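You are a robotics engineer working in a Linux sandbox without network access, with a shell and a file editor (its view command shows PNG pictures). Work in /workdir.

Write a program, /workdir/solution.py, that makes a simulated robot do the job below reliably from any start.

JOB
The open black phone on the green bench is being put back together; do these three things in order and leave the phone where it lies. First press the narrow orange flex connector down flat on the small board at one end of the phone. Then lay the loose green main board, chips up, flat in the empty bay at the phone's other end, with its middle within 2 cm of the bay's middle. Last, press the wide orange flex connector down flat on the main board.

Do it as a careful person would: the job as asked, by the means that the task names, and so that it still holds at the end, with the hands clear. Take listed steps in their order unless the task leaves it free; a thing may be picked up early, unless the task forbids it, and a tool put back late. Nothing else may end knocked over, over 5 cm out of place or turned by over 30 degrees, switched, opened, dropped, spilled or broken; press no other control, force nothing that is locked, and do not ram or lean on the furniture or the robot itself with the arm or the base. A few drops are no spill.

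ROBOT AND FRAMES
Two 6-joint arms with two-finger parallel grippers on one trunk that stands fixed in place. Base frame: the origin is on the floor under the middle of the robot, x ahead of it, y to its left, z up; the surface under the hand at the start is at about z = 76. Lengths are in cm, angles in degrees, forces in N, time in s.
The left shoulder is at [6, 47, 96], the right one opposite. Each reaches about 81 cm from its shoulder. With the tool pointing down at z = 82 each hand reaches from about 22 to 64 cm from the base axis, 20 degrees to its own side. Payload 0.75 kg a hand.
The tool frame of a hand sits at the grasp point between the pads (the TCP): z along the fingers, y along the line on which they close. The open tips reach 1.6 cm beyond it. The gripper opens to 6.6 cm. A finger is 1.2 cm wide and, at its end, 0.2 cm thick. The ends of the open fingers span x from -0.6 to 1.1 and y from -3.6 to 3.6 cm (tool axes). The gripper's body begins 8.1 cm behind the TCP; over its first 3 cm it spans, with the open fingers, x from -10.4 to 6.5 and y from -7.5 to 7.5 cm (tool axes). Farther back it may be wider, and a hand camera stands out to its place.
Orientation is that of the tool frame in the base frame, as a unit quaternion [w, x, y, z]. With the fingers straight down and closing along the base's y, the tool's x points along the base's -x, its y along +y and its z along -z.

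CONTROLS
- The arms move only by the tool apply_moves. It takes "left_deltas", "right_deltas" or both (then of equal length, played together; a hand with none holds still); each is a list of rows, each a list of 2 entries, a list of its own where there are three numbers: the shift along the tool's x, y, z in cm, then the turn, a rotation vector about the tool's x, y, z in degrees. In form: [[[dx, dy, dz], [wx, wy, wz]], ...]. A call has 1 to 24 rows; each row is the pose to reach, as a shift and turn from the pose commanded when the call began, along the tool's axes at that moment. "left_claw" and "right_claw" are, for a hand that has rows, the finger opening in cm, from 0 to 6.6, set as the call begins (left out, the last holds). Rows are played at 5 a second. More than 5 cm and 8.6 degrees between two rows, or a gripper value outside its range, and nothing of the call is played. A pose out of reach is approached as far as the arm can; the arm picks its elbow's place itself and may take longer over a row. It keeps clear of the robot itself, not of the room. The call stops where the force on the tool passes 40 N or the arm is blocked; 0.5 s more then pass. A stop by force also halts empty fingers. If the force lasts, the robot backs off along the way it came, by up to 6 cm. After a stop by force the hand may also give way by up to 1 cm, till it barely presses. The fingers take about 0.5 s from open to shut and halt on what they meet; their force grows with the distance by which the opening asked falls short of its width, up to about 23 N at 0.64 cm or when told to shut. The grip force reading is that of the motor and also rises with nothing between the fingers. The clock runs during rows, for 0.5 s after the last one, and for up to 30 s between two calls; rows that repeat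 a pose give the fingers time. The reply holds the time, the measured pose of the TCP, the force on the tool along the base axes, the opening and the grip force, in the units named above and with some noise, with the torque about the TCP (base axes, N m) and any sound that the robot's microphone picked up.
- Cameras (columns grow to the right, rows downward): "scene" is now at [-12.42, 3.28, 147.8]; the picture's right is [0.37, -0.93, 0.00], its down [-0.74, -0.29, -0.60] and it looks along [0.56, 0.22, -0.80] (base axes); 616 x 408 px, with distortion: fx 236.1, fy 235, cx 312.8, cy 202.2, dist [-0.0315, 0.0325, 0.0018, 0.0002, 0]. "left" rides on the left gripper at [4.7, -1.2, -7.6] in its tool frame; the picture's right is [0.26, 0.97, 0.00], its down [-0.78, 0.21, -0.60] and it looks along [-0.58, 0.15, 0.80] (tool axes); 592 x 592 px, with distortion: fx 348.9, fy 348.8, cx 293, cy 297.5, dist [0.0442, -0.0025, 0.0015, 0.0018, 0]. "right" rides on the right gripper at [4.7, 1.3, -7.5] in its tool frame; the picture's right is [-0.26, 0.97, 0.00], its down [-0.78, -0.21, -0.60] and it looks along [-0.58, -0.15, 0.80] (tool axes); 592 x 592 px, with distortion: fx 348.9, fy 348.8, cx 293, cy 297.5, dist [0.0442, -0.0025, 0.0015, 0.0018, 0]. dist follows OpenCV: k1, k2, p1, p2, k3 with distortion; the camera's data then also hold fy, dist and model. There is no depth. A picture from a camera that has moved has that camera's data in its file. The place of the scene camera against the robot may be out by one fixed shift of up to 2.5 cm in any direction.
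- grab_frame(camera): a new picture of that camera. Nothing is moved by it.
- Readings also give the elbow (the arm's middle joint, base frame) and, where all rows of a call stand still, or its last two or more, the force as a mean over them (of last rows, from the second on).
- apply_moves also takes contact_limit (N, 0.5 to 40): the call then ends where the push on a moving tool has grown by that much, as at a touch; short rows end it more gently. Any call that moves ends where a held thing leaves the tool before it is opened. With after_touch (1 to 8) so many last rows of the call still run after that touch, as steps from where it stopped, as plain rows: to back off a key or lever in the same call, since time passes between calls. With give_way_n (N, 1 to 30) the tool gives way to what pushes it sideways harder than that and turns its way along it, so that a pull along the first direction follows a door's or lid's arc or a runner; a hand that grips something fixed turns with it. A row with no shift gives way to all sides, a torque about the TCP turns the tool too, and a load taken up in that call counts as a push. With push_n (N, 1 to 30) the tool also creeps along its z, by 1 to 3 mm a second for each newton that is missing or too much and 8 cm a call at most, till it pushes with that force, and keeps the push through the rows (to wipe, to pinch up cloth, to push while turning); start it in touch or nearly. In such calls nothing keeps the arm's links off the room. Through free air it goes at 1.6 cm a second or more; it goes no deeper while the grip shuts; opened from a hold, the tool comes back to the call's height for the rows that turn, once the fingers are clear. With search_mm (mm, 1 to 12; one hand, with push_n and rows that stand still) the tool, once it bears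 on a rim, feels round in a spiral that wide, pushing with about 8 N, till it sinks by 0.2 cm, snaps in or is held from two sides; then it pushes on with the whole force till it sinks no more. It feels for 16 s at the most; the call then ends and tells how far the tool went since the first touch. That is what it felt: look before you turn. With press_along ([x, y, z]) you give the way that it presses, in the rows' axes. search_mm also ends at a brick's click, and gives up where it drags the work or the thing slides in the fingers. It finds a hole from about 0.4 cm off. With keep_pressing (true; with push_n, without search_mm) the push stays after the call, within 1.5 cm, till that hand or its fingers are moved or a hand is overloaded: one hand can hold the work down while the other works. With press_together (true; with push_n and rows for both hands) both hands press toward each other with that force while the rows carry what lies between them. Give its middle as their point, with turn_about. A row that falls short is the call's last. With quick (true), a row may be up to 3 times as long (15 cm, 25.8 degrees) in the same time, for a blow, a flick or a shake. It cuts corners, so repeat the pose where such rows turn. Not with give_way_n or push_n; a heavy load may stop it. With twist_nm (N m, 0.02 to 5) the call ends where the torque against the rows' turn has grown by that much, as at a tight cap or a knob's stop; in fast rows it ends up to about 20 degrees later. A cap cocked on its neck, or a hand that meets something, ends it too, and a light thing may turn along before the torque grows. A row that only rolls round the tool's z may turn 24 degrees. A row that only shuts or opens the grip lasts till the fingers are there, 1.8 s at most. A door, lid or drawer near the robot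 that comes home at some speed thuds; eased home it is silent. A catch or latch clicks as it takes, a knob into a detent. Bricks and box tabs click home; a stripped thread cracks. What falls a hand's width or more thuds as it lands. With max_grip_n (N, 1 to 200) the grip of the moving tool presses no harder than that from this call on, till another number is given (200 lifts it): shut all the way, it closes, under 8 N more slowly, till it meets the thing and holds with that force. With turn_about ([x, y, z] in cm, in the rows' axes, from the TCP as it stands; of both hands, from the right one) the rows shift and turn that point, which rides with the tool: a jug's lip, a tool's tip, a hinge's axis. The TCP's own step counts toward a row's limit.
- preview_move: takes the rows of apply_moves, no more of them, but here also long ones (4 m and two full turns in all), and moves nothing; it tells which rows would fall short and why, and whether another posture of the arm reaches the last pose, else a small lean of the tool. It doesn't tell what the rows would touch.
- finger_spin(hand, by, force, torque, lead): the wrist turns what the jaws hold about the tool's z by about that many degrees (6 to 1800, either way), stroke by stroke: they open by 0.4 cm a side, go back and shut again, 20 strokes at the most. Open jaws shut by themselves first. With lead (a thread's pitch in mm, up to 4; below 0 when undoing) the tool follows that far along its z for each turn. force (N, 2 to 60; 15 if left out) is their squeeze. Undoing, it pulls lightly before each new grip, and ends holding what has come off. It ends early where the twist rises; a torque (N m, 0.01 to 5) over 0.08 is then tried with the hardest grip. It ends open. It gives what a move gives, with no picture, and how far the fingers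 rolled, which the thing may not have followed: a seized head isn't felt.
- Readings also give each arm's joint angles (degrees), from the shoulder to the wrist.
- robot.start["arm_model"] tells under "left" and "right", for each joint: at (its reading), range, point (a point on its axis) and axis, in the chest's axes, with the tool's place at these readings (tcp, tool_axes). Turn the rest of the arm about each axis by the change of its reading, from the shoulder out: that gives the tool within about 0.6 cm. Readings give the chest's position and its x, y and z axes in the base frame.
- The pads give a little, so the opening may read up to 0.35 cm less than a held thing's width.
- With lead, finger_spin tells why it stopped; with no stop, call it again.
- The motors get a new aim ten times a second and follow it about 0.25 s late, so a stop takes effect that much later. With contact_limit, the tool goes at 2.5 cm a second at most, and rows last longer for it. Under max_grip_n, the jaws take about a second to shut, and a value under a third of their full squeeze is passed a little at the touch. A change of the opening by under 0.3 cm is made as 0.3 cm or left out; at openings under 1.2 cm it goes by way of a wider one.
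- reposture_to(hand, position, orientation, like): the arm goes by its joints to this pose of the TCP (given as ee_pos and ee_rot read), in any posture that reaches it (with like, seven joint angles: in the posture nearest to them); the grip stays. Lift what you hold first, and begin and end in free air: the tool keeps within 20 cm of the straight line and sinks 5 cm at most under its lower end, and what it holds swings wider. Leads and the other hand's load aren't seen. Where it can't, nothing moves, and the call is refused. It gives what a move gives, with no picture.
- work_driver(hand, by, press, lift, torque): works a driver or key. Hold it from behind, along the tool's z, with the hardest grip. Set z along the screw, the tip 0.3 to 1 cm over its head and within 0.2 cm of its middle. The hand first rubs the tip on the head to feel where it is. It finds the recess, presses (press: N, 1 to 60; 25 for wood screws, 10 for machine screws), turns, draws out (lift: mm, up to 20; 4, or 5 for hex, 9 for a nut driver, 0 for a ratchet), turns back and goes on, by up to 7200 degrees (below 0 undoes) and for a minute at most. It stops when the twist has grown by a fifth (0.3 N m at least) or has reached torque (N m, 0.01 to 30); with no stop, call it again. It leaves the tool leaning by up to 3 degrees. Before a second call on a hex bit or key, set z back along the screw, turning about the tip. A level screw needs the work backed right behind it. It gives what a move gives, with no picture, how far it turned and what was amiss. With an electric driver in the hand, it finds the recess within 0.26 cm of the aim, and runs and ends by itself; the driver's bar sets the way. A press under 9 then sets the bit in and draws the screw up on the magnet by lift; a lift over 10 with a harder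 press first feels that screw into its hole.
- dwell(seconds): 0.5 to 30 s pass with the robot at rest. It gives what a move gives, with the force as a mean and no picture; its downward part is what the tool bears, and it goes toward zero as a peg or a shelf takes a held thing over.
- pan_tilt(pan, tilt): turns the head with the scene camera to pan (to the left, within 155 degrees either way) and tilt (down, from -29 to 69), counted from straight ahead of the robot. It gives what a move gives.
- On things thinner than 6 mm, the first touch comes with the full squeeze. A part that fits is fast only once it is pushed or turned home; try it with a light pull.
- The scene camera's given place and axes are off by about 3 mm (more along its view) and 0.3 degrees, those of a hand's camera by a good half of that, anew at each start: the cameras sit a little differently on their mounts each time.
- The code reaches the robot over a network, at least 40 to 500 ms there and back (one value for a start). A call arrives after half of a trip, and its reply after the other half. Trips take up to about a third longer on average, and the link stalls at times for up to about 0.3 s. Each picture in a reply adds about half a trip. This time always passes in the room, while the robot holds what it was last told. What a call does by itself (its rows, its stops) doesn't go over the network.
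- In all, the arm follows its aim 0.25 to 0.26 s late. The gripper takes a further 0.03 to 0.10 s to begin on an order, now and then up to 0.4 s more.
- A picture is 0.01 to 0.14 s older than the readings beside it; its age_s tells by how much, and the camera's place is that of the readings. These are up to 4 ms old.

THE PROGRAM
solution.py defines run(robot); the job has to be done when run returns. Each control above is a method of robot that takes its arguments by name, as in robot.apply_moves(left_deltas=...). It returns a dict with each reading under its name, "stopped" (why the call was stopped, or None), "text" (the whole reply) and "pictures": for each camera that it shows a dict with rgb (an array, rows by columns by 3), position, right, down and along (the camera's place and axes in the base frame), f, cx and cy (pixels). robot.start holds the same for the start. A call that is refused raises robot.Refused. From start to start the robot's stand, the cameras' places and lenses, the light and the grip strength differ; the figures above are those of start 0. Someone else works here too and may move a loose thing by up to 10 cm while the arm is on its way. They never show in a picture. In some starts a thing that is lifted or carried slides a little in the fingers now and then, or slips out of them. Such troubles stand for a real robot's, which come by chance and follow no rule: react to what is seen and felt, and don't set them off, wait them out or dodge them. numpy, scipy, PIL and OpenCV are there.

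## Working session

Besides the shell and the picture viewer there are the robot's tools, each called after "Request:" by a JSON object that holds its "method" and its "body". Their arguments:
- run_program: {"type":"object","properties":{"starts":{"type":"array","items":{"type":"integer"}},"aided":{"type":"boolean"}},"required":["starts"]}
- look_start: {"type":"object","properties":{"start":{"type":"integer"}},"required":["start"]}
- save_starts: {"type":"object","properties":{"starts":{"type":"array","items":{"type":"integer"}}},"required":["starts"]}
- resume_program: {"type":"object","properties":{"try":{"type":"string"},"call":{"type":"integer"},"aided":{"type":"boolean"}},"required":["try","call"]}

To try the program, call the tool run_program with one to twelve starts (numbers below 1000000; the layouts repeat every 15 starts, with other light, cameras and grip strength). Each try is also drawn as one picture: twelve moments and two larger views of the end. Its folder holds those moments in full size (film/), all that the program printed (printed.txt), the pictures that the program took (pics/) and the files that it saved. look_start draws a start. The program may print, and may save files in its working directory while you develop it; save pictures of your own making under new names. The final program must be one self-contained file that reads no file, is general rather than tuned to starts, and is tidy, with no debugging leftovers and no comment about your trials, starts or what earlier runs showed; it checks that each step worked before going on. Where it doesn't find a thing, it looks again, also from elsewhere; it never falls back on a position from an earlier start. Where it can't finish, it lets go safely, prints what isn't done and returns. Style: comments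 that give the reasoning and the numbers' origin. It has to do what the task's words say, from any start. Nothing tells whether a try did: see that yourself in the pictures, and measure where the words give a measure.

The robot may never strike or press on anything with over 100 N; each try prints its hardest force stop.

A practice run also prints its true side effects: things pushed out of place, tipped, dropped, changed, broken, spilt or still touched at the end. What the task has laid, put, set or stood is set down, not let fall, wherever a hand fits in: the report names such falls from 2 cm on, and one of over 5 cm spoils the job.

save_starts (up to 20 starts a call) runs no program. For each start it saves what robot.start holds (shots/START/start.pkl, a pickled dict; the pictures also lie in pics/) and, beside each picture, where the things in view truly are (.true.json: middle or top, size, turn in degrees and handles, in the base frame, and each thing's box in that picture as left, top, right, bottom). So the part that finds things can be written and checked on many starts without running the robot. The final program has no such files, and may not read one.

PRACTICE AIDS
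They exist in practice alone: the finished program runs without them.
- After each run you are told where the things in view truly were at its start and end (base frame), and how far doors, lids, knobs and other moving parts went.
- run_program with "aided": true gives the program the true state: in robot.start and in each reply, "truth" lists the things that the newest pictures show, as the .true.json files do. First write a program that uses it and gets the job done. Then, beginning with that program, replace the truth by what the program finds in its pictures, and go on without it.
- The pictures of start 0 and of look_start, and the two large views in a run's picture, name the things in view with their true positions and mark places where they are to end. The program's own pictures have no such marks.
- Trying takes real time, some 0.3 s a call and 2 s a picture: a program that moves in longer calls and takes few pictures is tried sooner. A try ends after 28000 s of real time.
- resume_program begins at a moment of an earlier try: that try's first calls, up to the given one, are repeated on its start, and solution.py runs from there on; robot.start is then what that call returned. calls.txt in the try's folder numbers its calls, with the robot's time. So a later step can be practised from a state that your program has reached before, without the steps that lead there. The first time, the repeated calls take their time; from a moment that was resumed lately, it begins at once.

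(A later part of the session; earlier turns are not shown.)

View /workdir/v/sc.png

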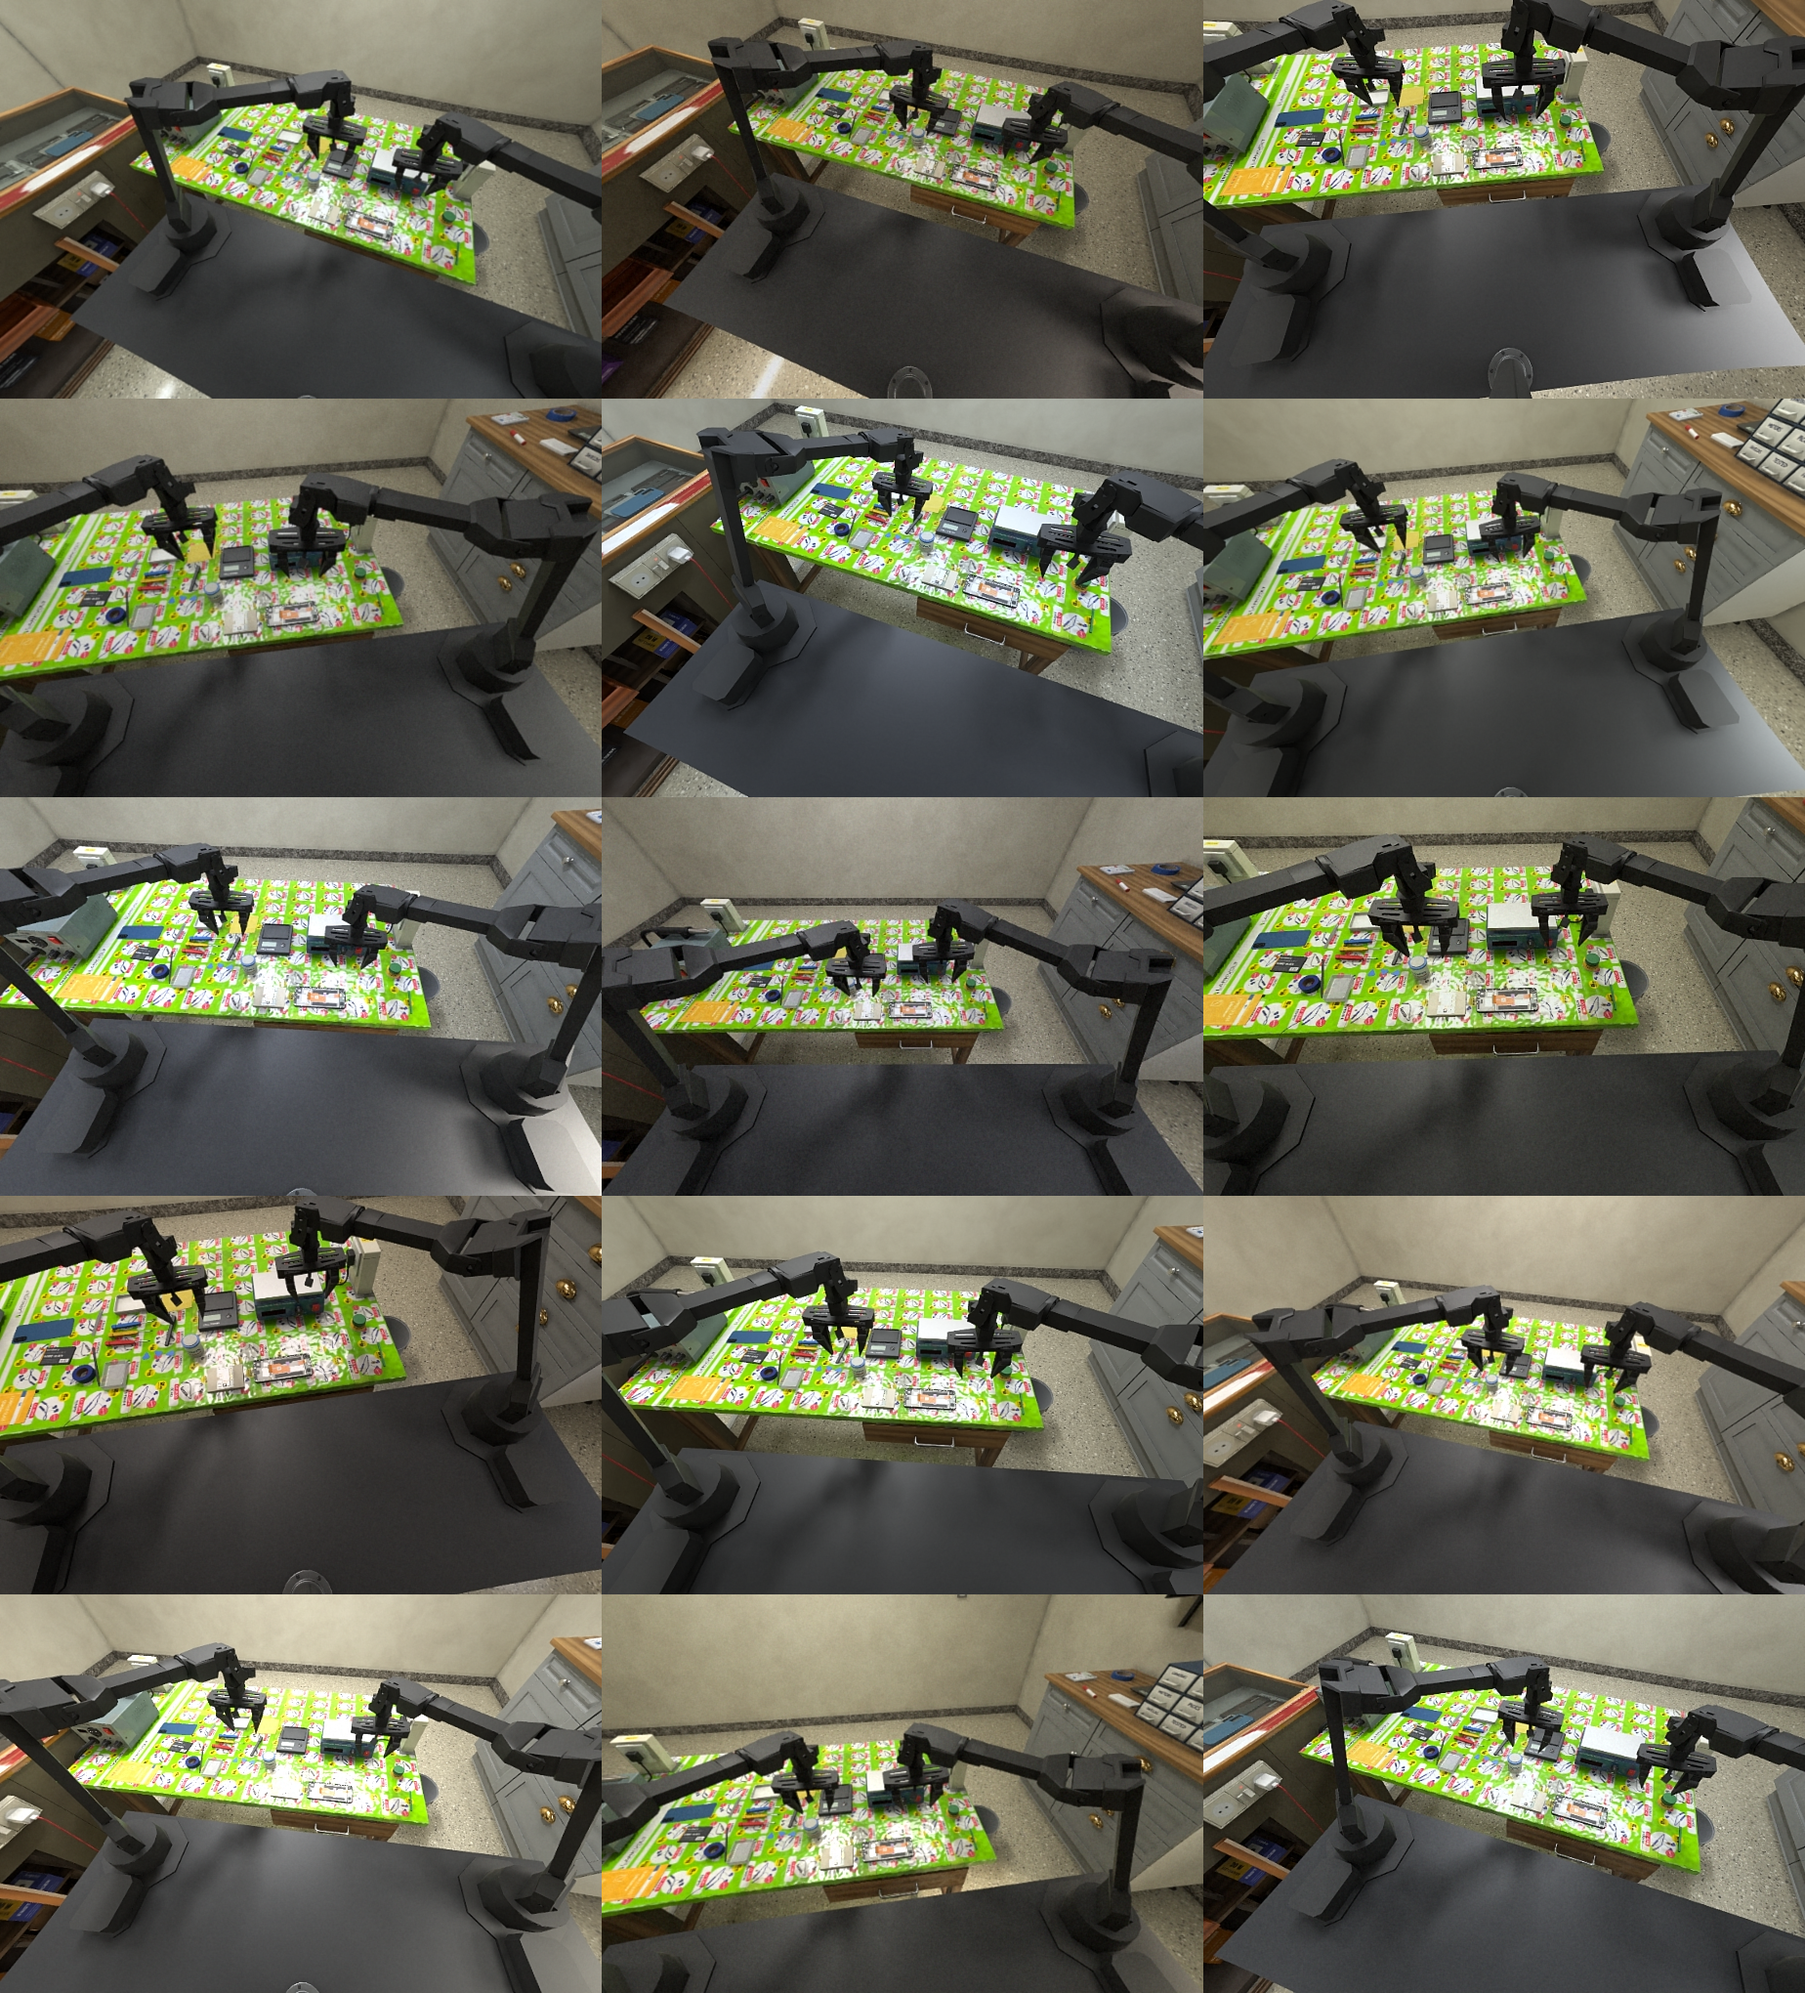

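View /workdir/v/left.png

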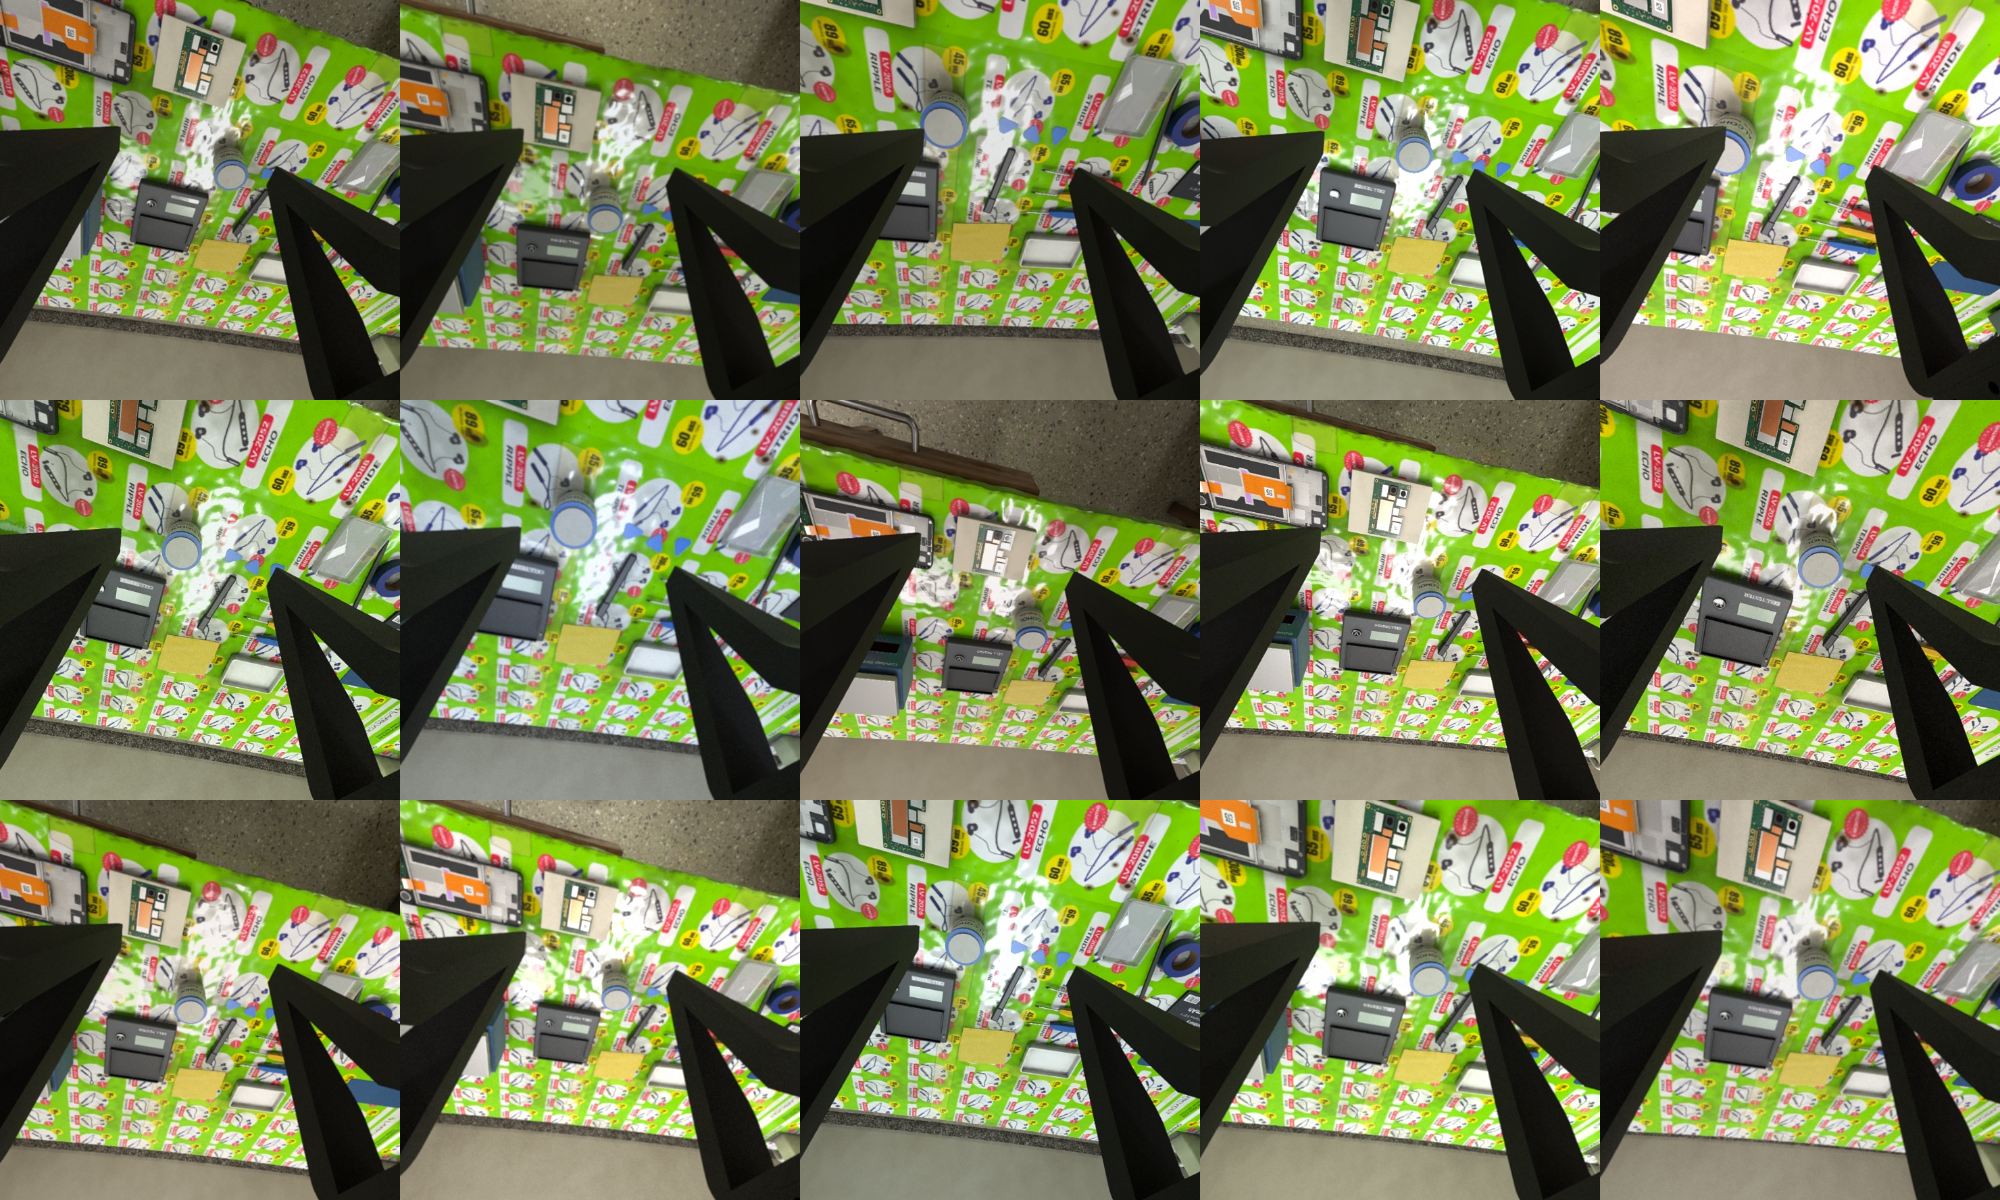

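View /workdir/v/right.png

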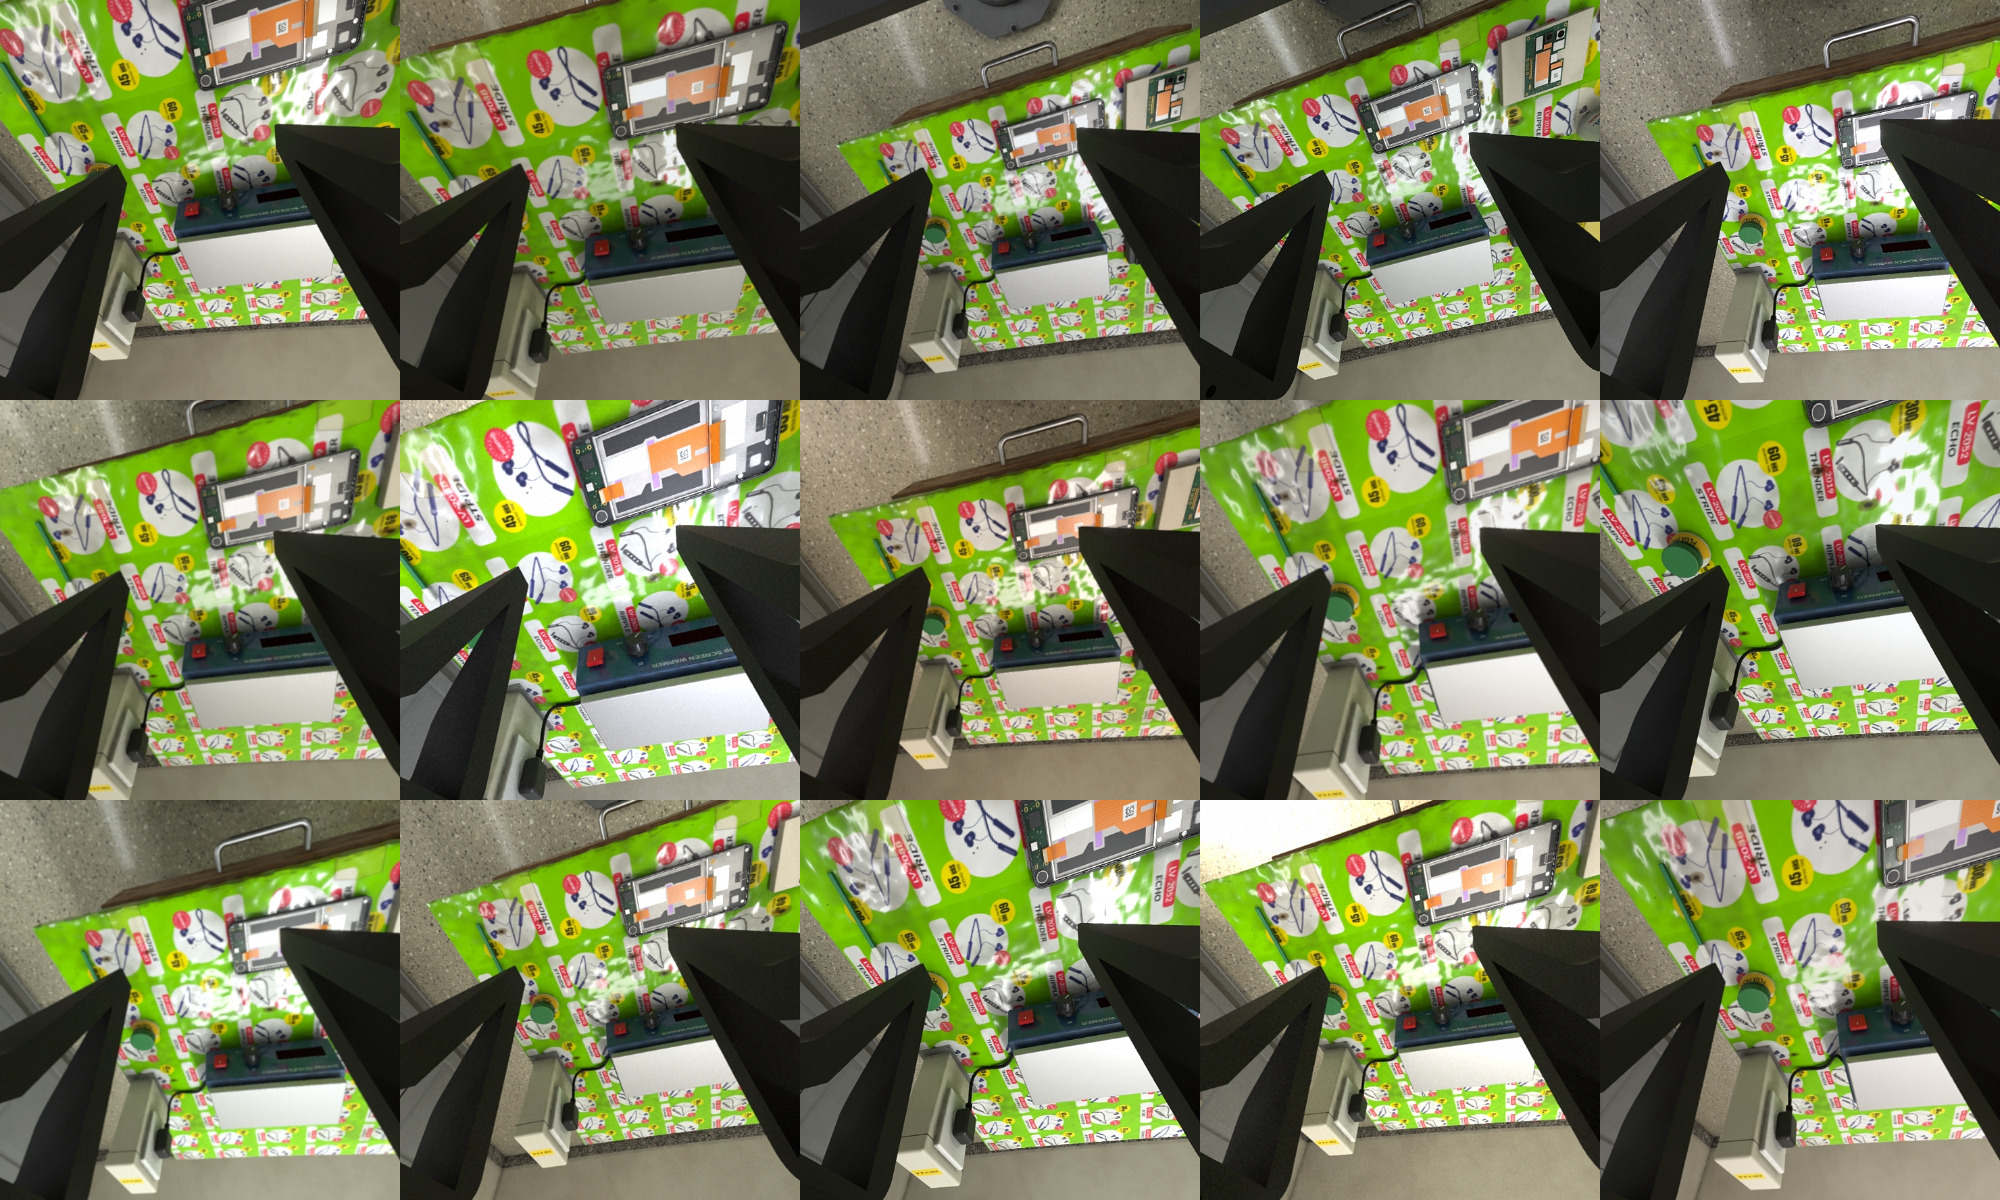

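```bash
cd /workdir; python3 -c "
import cv2,numpy as np
a=cv2.imread('shots/6/pics/000_right.png')[0:200,240:592]
b=cv2.imread('shots/14/pics/000_left.png')[0:200,0:352]
cv2.imwrite('v/z.png',cv2.resize(np.vstack([a,b]),None,fx=3.5,fy=3.5,interpolation=cv2.INTER_CUBIC))
"
```

```text
(no output)
```

View /workdir/v/z.png

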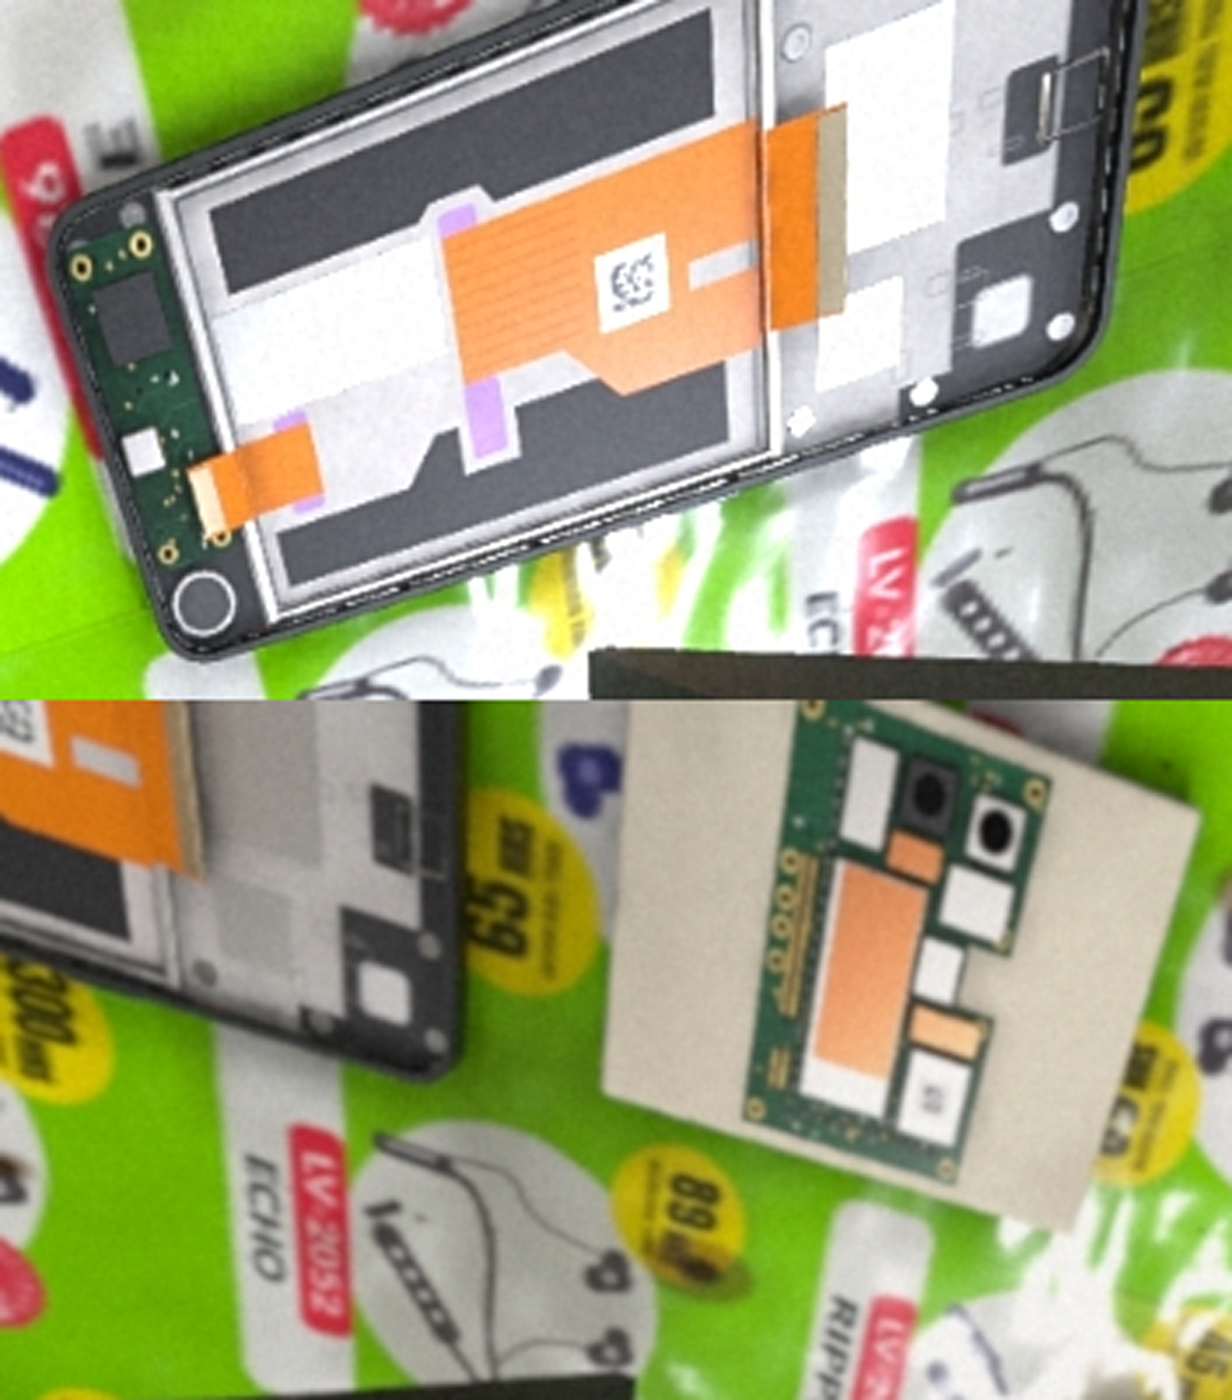

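```bash
mkdir -p /workdir/dev && cd /workdir && cat > dev/base.py <<'E'
import numpy as np, cv2, pickle, time
from scipy.spatial.transform import Rotation as Rot
np.set_printoptions(precision=2, suppress=True, linewidth=160)
DOWN = np.diag([-1.0, 1.0, -1.0])
def rot(ax, deg):
    return Rot.from_euler(ax, deg, degrees=True).as_matrix()
def pose_of(r, hand):
    w, x, y, z = r[hand + "_ee_rot"]
    return np.array(r[hand + "_ee_pos"], float), Rot.from_quat([x, y, z, w]).as_matrix()
class Rig:
    def __init__(s, robot):
        s.robot = robot; s.r = robot.start; s.log = []; s.n = 0
    def rec(s, tag, r):
        s.r = r; s.n += 1
        d = dict(r); d['tag'] = tag
        s.log.append(d)
    def dump(s):
        pickle.dump(s.log, open('log.pkl', 'wb'))
    def pose(s, hand): return pose_of(s.r, hand)
    def shift(s, hand, dp, dR=None, step=3.0, hold=0, tag='', **kw):
        p, R = s.pose(hand)
        d = R.T @ np.asarray(dp, float)
        w = np.zeros(3) if dR is None else R.T @ Rot.from_matrix(dR).as_rotvec(degrees=True)
        n = int(max(1, np.ceil(np.linalg.norm(d) / step), np.ceil(np.linalg.norm(w) / 7)))
        n = min(n, 24 - hold)
        rows = [[(d * k / n).tolist(), (w * k / n).tolist()] for k in range(1, n + 1)]
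        rows += [rows[-1]] * hold
        if 'claw' in kw: kw[hand + '_claw'] = kw.pop('claw')
        r = s.robot.apply_moves(**{hand + '_deltas': rows}, **kw)
        s.rec(tag, r)
        p2, R2 = s.pose(hand)
        print(s.n, tag, 't=%.1f' % r['clock'], 'want', np.asarray(dp, float), 'got', p2 - p, 'at', p2, 'F', r[hand + '_contact_force'], 'w', r[hand + '_grip_width'], r[hand + '_gripper_force'], r['stopped'], list(r['pictures']))
        return r
    def goto(s, hand, P, Rn, **kw):
        p, R = s.pose(hand)
        return s.shift(hand, np.asarray(P, float) - p, Rn @ R.T, **kw)
    def snap(s, cam, tag=''):
        r = s.robot.grab_frame(camera=cam)
        d = dict(s.r); d.update(r); s.rec(tag, d)
        return r['pictures'][cam]
def thing(r, name):
    for t in (r['truth']['things'] if isinstance(r['truth'], dict) else r['truth']):
        if t['name'] == name: return t
E
cat > dev/e1.py <<'E'
def run(robot):
    g = Rig(robot)
    print(robot.start['truth'])
    print([a for a in dir(robot) if not a.startswith('_')])
    X = thing(robot.start, 'open black phone')['centre'][0]
    try:
        g.goto('left', [X, 25, 98], DOWN)
        r = g.goto('right', [X + 1, -2, 88], DOWN, hold=2)
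        print(r['text']); print(r.keys())
        g.snap('right', 'a'); print(g.r.keys())
        for y in (-8, -2, 3.5):
            g.goto('right', [X + 1, y, 82], DOWN, hold=2); g.snap('right', 'b')
        g.goto('right', [X + 1, 3.5, 82], DOWN, hold=4, claw=0); g.snap('right', 'closed')
        g.goto('right', [X, -2, 90], rot('y', 25) @ DOWN, hold=2, claw=6.6); g.snap('right', 'tilt')
        for y in (-8, -2, 3.5):
            g.goto('right', [X, y, 82], rot('y', 25) @ DOWN, hold=2); g.snap('right', 'tilt')
        g.goto('right', [X, -20, 95], DOWN)
        g.goto('left', [X, 14, 88], DOWN, hold=2); g.snap('left', 'l')
        g.goto('left', [X, 14, 82], DOWN, hold=2); g.snap('left', 'l')
        g.goto('left', [X - 1, 14, 82], rot('y', 25) @ DOWN, hold=2); g.snap('left', 'l')
        g.goto('left', [X, 3.5, 82], rot('y', 25) @ DOWN, hold=2); g.snap('left', 'l')
        g.goto('left', [X, 3.5, 81], DOWN, hold=2); g.snap('left', 'l')
        g.goto('left', [X, 3.5, 81], DOWN, hold=4, claw=0); g.snap('left', 'l')
        g.goto('left', [X, 3.5, 81], DOWN, hold=4, claw=4.5); g.snap('left', 'l')
        g.goto('left', [X, 14, 92], DOWN)
    finally:
        g.dump()
E
cat dev/base.py dev/e1.py > solution.py
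```

```text
(no output)
```

Request:
{"method": "run_program", "body": {"starts": [6], "aided": true}}

```text
start 6: the program ran to its end; ended at 35 s after 35 calls; force stops 0; side effects: none; picture: runs/002_start6/film.png
truly, at the start (base frame, cm): narrow flex connector middle [34.0, -8.5, 76.8], turned to 22.0 degrees (shut 0.0, open 100.0); main board middle [32.0, 14.0, 77.4], turned -90.0 degrees; main board bay top [33.0, 3.6, 76.3], turned -89.0 degrees; wide flex connector middle [33.1, 1.7, 76.9], turned to 24.0 degrees (shut 0.0, open 100.0); charging board middle [32.4, -9.1, 76.5], turned -90.0 degrees; open black phone middle [33.0, -2.0, 76.4], turned -90.0 degrees; alcohol dabber pot middle [43.5, 22.5, 78.6], turned -90.0 degrees; warmer dial middle [50.5, -9.5, 79.8], turned to 0.0 degrees (shut 0.0, open 270.0); warmer switch middle [51.1, -14.8, 79.8], turned to -11.0 degrees (shut -11.0, open 11.0); opening pick middle [43.9, 30.1, 76.1], turned 10.0 degrees; ceramic soldering tile middle [32.0, 14.0, 76.6], turned -90.0 degrees; opening pick middle [44.8, 33.7, 76.1], turned -40.0 degrees; flux jar lid middle [45.0, -27.0, 78.8], turned -90.0 degrees; flux jar middle [45.0, -27.0, 77.5], turned -90.0 degrees; opening pick middle [44.4, 37.0, 76.1], turned -90.0 degrees; board brush middle [52.4, 30.3, 76.4], turned -10.0 degrees
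truly, at the end (base frame, cm): narrow flex connector middle [34.0, -8.5, 76.8], turned to 22.0 degrees (shut 0.0, open 100.0); main board middle [32.0, 14.0, 77.4], turned -90.0 degrees; main board bay top [33.0, 3.6, 76.3], turned -89.0 degrees; wide flex connector middle [33.1, 1.7, 76.9], turned to 24.0 degrees (shut 0.0, open 100.0); ceramic soldering tile middle [32.0, 14.0, 76.6], turned -90.0 degrees; alcohol dabber pot middle [43.5, 22.5, 78.6], turned -90.0 degrees; charging board middle [32.4, -9.1, 76.5], turned -90.0 degrees; flux jar lid middle [45.0, -27.0, 78.8], turned -90.0 degrees; flux swab middle [34.1, -31.0, 76.3], turned -4.0 degrees; flux jar middle [45.0, -27.0, 77.5], turned -90.0 degrees; open black phone middle [33.0, -2.0, 76.4], turned -90.0 degrees; warmer switch middle [51.1, -14.8, 79.8], turned to -11.0 degrees (shut -11.0, open 11.0); warmer dial middle [50.5, -9.5, 79.8], turned to 0.0 degrees (shut 0.0, open 270.0); opening pick middle [43.9, 30.1, 76.1], turned 10.0 degrees; test button middle [54.2, 12.1, 78.0], slid to -0.0 (shut 0.0, open 0.2); opening pick middle [44.8, 33.7, 76.1], turned -40.0 degrees
truly, parts that move: narrow flex connector turns from 0 (shut) to 100 (open) degrees: 22 at the start, 22 to 22 on the way, 22 at the end; wide flex connector turns from 0 (shut) to 100 (open) degrees: 24 at the start, 24 to 24 on the way, 24 at the end; warmer dial turns from 0 (shut) to 270 (open) degrees: 0 at the start, 0 to 0 on the way, 0 at the end; warmer switch turns from -11 (shut) to 11 (open) degrees: -11 at the start, -11 to -11 on the way, -11 at the end; bench drawer slides from 0 (shut) to 320 (open) mm: 0 at the start, 0 to 0 on the way, 0 at the end; test button slides from 0 (shut) to 2 (open) mm: -0 at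 the start, -0 to -0 on the way, -0 at the end; power key slides from 0 (shut) to 1 (open) mm: -0 at the start, -0 to -0 on the way, -0 at the end
', 'left_wrist_torque', 'left_grip_width', 'left_gripper_force', 'left_joint angles', 'left_elbow', 'right_ee_pos', 'right_ee_rot', 'right_contact_force', 'right_mean force', 'right_wrist_torque', 'right_grip_width', 'right_gripper_force', 'right_joint angles', 'right_elbow', "right joints allow a turn about the tool's z of", 'chest position', 'chest axes', 'head pan, tilt', 'truth', 'pictures', 'taken'])
4  t=4.7 want [ 0.14 -5.82 -6.55] got [-0.18 -5.77 -8.14] at [33.68 -7.95 80.41] F [12.6, 18.0, -5.9] w 6.6 0.1 None []
6  t=6.5 want [0.32 5.95 1.59] got [0.46 5.79 3.43] at [34.14 -2.16 83.84] F [-10.5, -18.3, 0.7] w 6.6 0.1 None []
8  t=8.0 want [-0.14  5.66 -1.84] got [ 0.29  6.   -1.85] at [34.43  3.84 81.99] F [-12.6, -22.0, 0.5] w 6.6 0.1 None []
10  t=9.8 want [-0.43 -0.34  0.01] got [-0.64 -0.69 -1.95] at [33.79  3.15 80.04] F [8.9, 14.2, -4.4] w 0.0 17.9 None []
12  t=11.8 want [-0.79 -5.15  9.96] got [-1.16 -5.05  9.45] at [32.63 -1.9  89.49] F [-6.3, -7.3, -8.0] w 6.57 0.1 None []
14  t=13.8 want [ 0.37 -6.1  -7.49] got [ 0.5  -6.11 -7.26] at [33.13 -8.01 82.23] F [17.0, 18.6, -5.0] w 6.57 0.1 None []
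16  t=15.6 want [-0.13  6.01 -0.23] got [0.36 5.97 1.61] at [33.49 -2.04 83.84] F [-18.7, -24.5, 0.2] w 6.57 0.0 None []
18  t=16.8 want [-0.49  5.54 -1.84] got [-0.5   4.01 -1.28] at [32.99  1.97 82.56] F [-16.4, -23.4, 0.8] w 6.57 0.1 None []
20  t=19.7 want [  0.01 -21.97  12.44] got [ -0.16 -21.58  11.68] at [ 32.83 -19.61  94.24] F [12.5, 13.5, 1.9] w 6.57 0.0 None []
21  t=21.8 want [ -0.11 -11.06  -9.36] got [ -0.14 -10.93  -8.27] at [32.97 14.13 89.09] F [-9.4, 13.4, 0.9] w 6.6 0.0 None []
23  t=23.5 want [ 0.03 -0.13 -7.09] got [ 0.39 -0.64 -6.58] at [33.36 13.49 82.51] F [2.0, -2.3, 7.1] w 6.6 0.1 None []
25  t=25.5 want [-1.36  0.51 -0.51] got [-1.67  0.82 -0.98] at [31.69 14.31 81.53] F [-13.6, 12.6, 3.2] w 6.6 0.1 None []
27  t=27.5 want [  1.31 -10.81   0.47] got [  1.49 -10.57   0.45] at [33.18  3.74 81.98] F [-17.4, 21.9, 1.8] w 6.6 0.0 None []
29  t=29.5 want [-0.18 -0.24 -0.98] got [-0.36 -0.13 -2.88] at [32.82  3.61 79.1 ] F [13.4, -20.8, -6.1] w 6.6 0.1 None []
31  t=31.3 want [ 0.18 -0.11  1.9 ] got [ 0.23 -0.11  1.94] at [33.05  3.5  81.04] F [12.6, -19.5, -5.2] w 0.0 17.7 None []
33  t=33.1 want [-0.05  0.   -0.04] got [-0.01  0.    0.01] at [33.04  3.5  81.05] F [12.3, -19.1, -4.4] w 4.53 0.0 None []
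35  t=35.0 want [-0.04 10.5  10.95] got [-0.14 10.29 11.44] at [32.9  13.79 92.49] F [10.9, -13.6, -1.5] w 4.53 0.1 None []
```

```bash
cd /workdir; ls runs/002_start6 runs/002_start6/pics; cut -c1-600 runs/002_start6/printed.txt | sed -n 2,40p; cat runs/002_start6/calls.txt | cut -c1-200 | head
```

```text
runs/002_start6:
calls.txt
film
film.png
log.pkl
pics
printed.txt
solution.py

runs/002_start6/pics:
000_left.json
000_left.png
000_right.json
000_right.png
000_scene.json
000_scene.png
003_right.json
003_right.png
005_right.json
005_right.png
008_right.json
008_right.png
010_right.json
010_right.png
012_right.json
012_right.png
015_right.json
015_right.png
017_right.json
017_right.png
019_right.json
019_right.png
021_right.json
021_right.png
025_left.json
025_left.png
028_left.json
028_left.png
030_left.json
030_left.png
032_left.json
032_left.png
035_left.json
035_left.png
037_left.json
037_left.png
039_left.json
039_left.png
['Refused', 'start']
1  t=1.2 want [-6.16  1.46 -0.07] got [-5.81  1.47 -0.75] at [33.35 25.01 97.32] F [13.1, -9.5, 1.6] w 6.6 0.0 None []
2  t=2.9 want [-0.15  7.14 -4.67] got [-0.29  6.96 -4.12] at [33.86 -2.18 88.55] F [-11.8, -19.7, -1.4] w 6.6 0.0 None []
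clock: 2.9
left_ee_pos: [33.24, 25.04, 97.31]
left_ee_rot: [-0.009, 0.0, 1.0, 0.008]
left_contact_force: [12.3, -9.6, 2.1]
left_mean force: [13.34, -9.37, 1.76]
left_wrist_torque: [0.27, 0.2, -0.03]
left_grip_width: 6.6
left_gripper_force: 0.1
left_joint angles: [38.9, 1.4, 0.0, 105.2, -0.1, 74.7, 38.8]
left_elbow: [11.2, 42.8, 125.79]
right_ee_pos: [33.86, -2.18, 88.55]
right_ee_rot: [0.002, 0.002, 1.0, 0.002]
right_contact_force: [-11.8, -19.7, -1.4]
right_mean force: [-11.83, -19.82, -2.19]
right_wrist_torque: [0.1, -0.25, 0.02]
right_grip_width: 6.6
right_gripper_force: 0.0
right_joint angles: [58.2, 39.0, 0.0, 64.6, -0.1, 76.2, 58.4]
right_elbow: [18.4, -26.99, 115.61]
right joints allow a turn about the tool's z of: [110.0, -230.0]
chest position: [0.0, 0.01, 96.0]
chest axes: [[1.0, 0.0, 0.0], [0.0, 1.0, 0.0], [0.0, 0.0, 1.0]]
head pan, tilt: [3.6, 56.1]
dict_keys(['stopped', 'text', 'clock', 'left_ee_pos', 'left_ee_rot', 'left_contact_force', 'left_mean force', 'left_wrist_torque', 'left_grip_width', 'left_gripper_force', 'left_joint angles', 'left_elbow', 'right_ee_pos', 'right_ee_rot', 'right_contact_force', 'right_mean force', 'right_wrist_torque', 'right_grip_width', 'right_gripper_force', 'right_joint angles', 'right_elbow', "right joints allow a turn about the tool's z of", 'chest position', 'chest axes', 'head pan, tilt', 'truth', 'pictures'])
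dict_keys(['stopped', 'text', 'clock', 'left_ee_pos', 'left_ee_rot', 'left_contact_force', 'left_mean force', 'left_wrist_torque', 'left_grip_width', 'left_gripper_force', 'left_joint angles', 'left_elbow', 'right_ee_pos', 'right_ee_rot', 'right_contact_force', 'right_mean force', 'right_wrist_torque', 'right_grip_width', 'right_gripper_force', 'right_joint angles', 'right_elbow', "right joints allow a turn about the tool's z of", 'chest position', 'chest axes', 'head pan, tilt', 'truth', 'pictures', 'taken'])
4  t=4.7 want [ 0.14 -5.82 -6.55] got [-0.18 -5.77 -8.14] at [33.68 -7.95 80.41] F [12.6, 18.0, -5.9] w 6.6 0.1 None []
6  t=6.5 want [0.32 5.95 1.59] got [0.46 5.79 3.43] at [34.14 -2.16 83.84] F [-10.5, -18.3, 0.7] w 6.6 0.1 None []
8  t=8.0 want [-0.14  5.66 -1.84] got [ 0.29  6.   -1.85] at [34.43  3.84 81.99] F [-12.6, -22.0, 0.5] w 6.6 0.1 None []
10  t=9.8 want [-0.43 -0.34  0.01] got [-0.64 -0.69 -1.95] at [33.79  3.15 80.04] F [8.9, 14.2, -4.4] w 0.0 17.9 None []
12  t=11.8 want [-0.79 -5.15  9.96] got [-1.16 -5.05  9.45] at [32.63 -1.9  89.49] F [-6.3, -7.3, -8.0] w 6.57 0.1 None []
14  t=13.8 want [ 0.37 -6.1  -7.49] got [ 0.5  -6.11 -7.26] at [33.13 -8.01 82.23] F [17.0, 18.6, -5.0] w 6.57 0.1 None []
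16  t=15.6 want [-0.13  6.01 -0.23] got [0.36 5.97 1.61] at [33.49 -2.04 83.84] F [-18.7, -24.5, 0.2] w 6.57 0.0 None []
18  t=16.8 want [-0.49  5.54 -1.84] got [-0.5   4.01 -1.28] at [32.99  1.97 82.56] F [-16.4, -23.4, 0.8] w 6.57 0.1 None []
20  t=19.7 want [  0.01 -21.97  12.44] got [ -0.16 -21.58  11.68] at [ 32.83 -19.61  94.24] F [12.5, 13.5, 1.9] w 6.57 0.0 None []
21  t=21.8 want [ -0.11 -11.06  -9.36] got [ -0.14 -10.93  -8.27] at [32.97 14.13 89.09] F [-9.4, 13.4, 0.9] w 6.6 0.0 None []
23  t=23.5 want [ 0.03 -0.13 -7.09] got [ 0.39 -0.64 -6.58] at [33.36 13.49 82.51] F [2.0, -2.3, 7.1] w 6.6 0.1 None []
1 1.2 s apply_moves
2 2.9 s apply_moves
3 3.0 s grab_frame
4 4.7 s apply_moves
5 4.8 s grab_frame
6 6.5 s apply_moves
7 6.6 s grab_frame
8 8.0 s apply_moves
9 8.2 s grab_frame
10 9.8 s apply_moves
```

```bash
cd /workdir; cat > dev/mont.py <<'E'
import sys,cv2,numpy as np,glob
def mont(ims,cols,out,scale=1):
    h=max(i.shape[0] for i in ims);w=max(i.shape[1] for i in ims)
    ims=[cv2.copyMakeBorder(i,0,h-i.shape[0],0,w-i.shape[1],cv2.BORDER_CONSTANT) for i in ims]
    while len(ims)%cols: ims.append(np.zeros_like(ims[0]))
    m=np.vstack([np.hstack(ims[i:i+cols]) for i in range(0,len(ims),cols)])
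    if scale!=1: m=cv2.resize(m,None,fx=scale,fy=scale,interpolation=cv2.INTER_AREA if scale<1 else cv2.INTER_CUBIC)
    cv2.imwrite(out,m)
if __name__=='__main__':
    ims=[]
    for f in sys.argv[4:]:
        i=cv2.imread(f); cv2.putText(i,f.split('/')[-1],(5,i.shape[0]-8),0,0.6,(0,255,255),2); ims.append(i)
    mont(ims,int(sys.argv[2]),sys.argv[1],float(sys.argv[3]))
E
P=runs/002_start6/pics; python3 dev/mont.py v/a.png 3 1 $P/0{03,05,08,10,12,15,17,19,21}_right.png;  python3 dev/mont.py v/b.png 3 1 $P/0{28,30,32,35,37,39}_left.png
```

```text
(no output)
```

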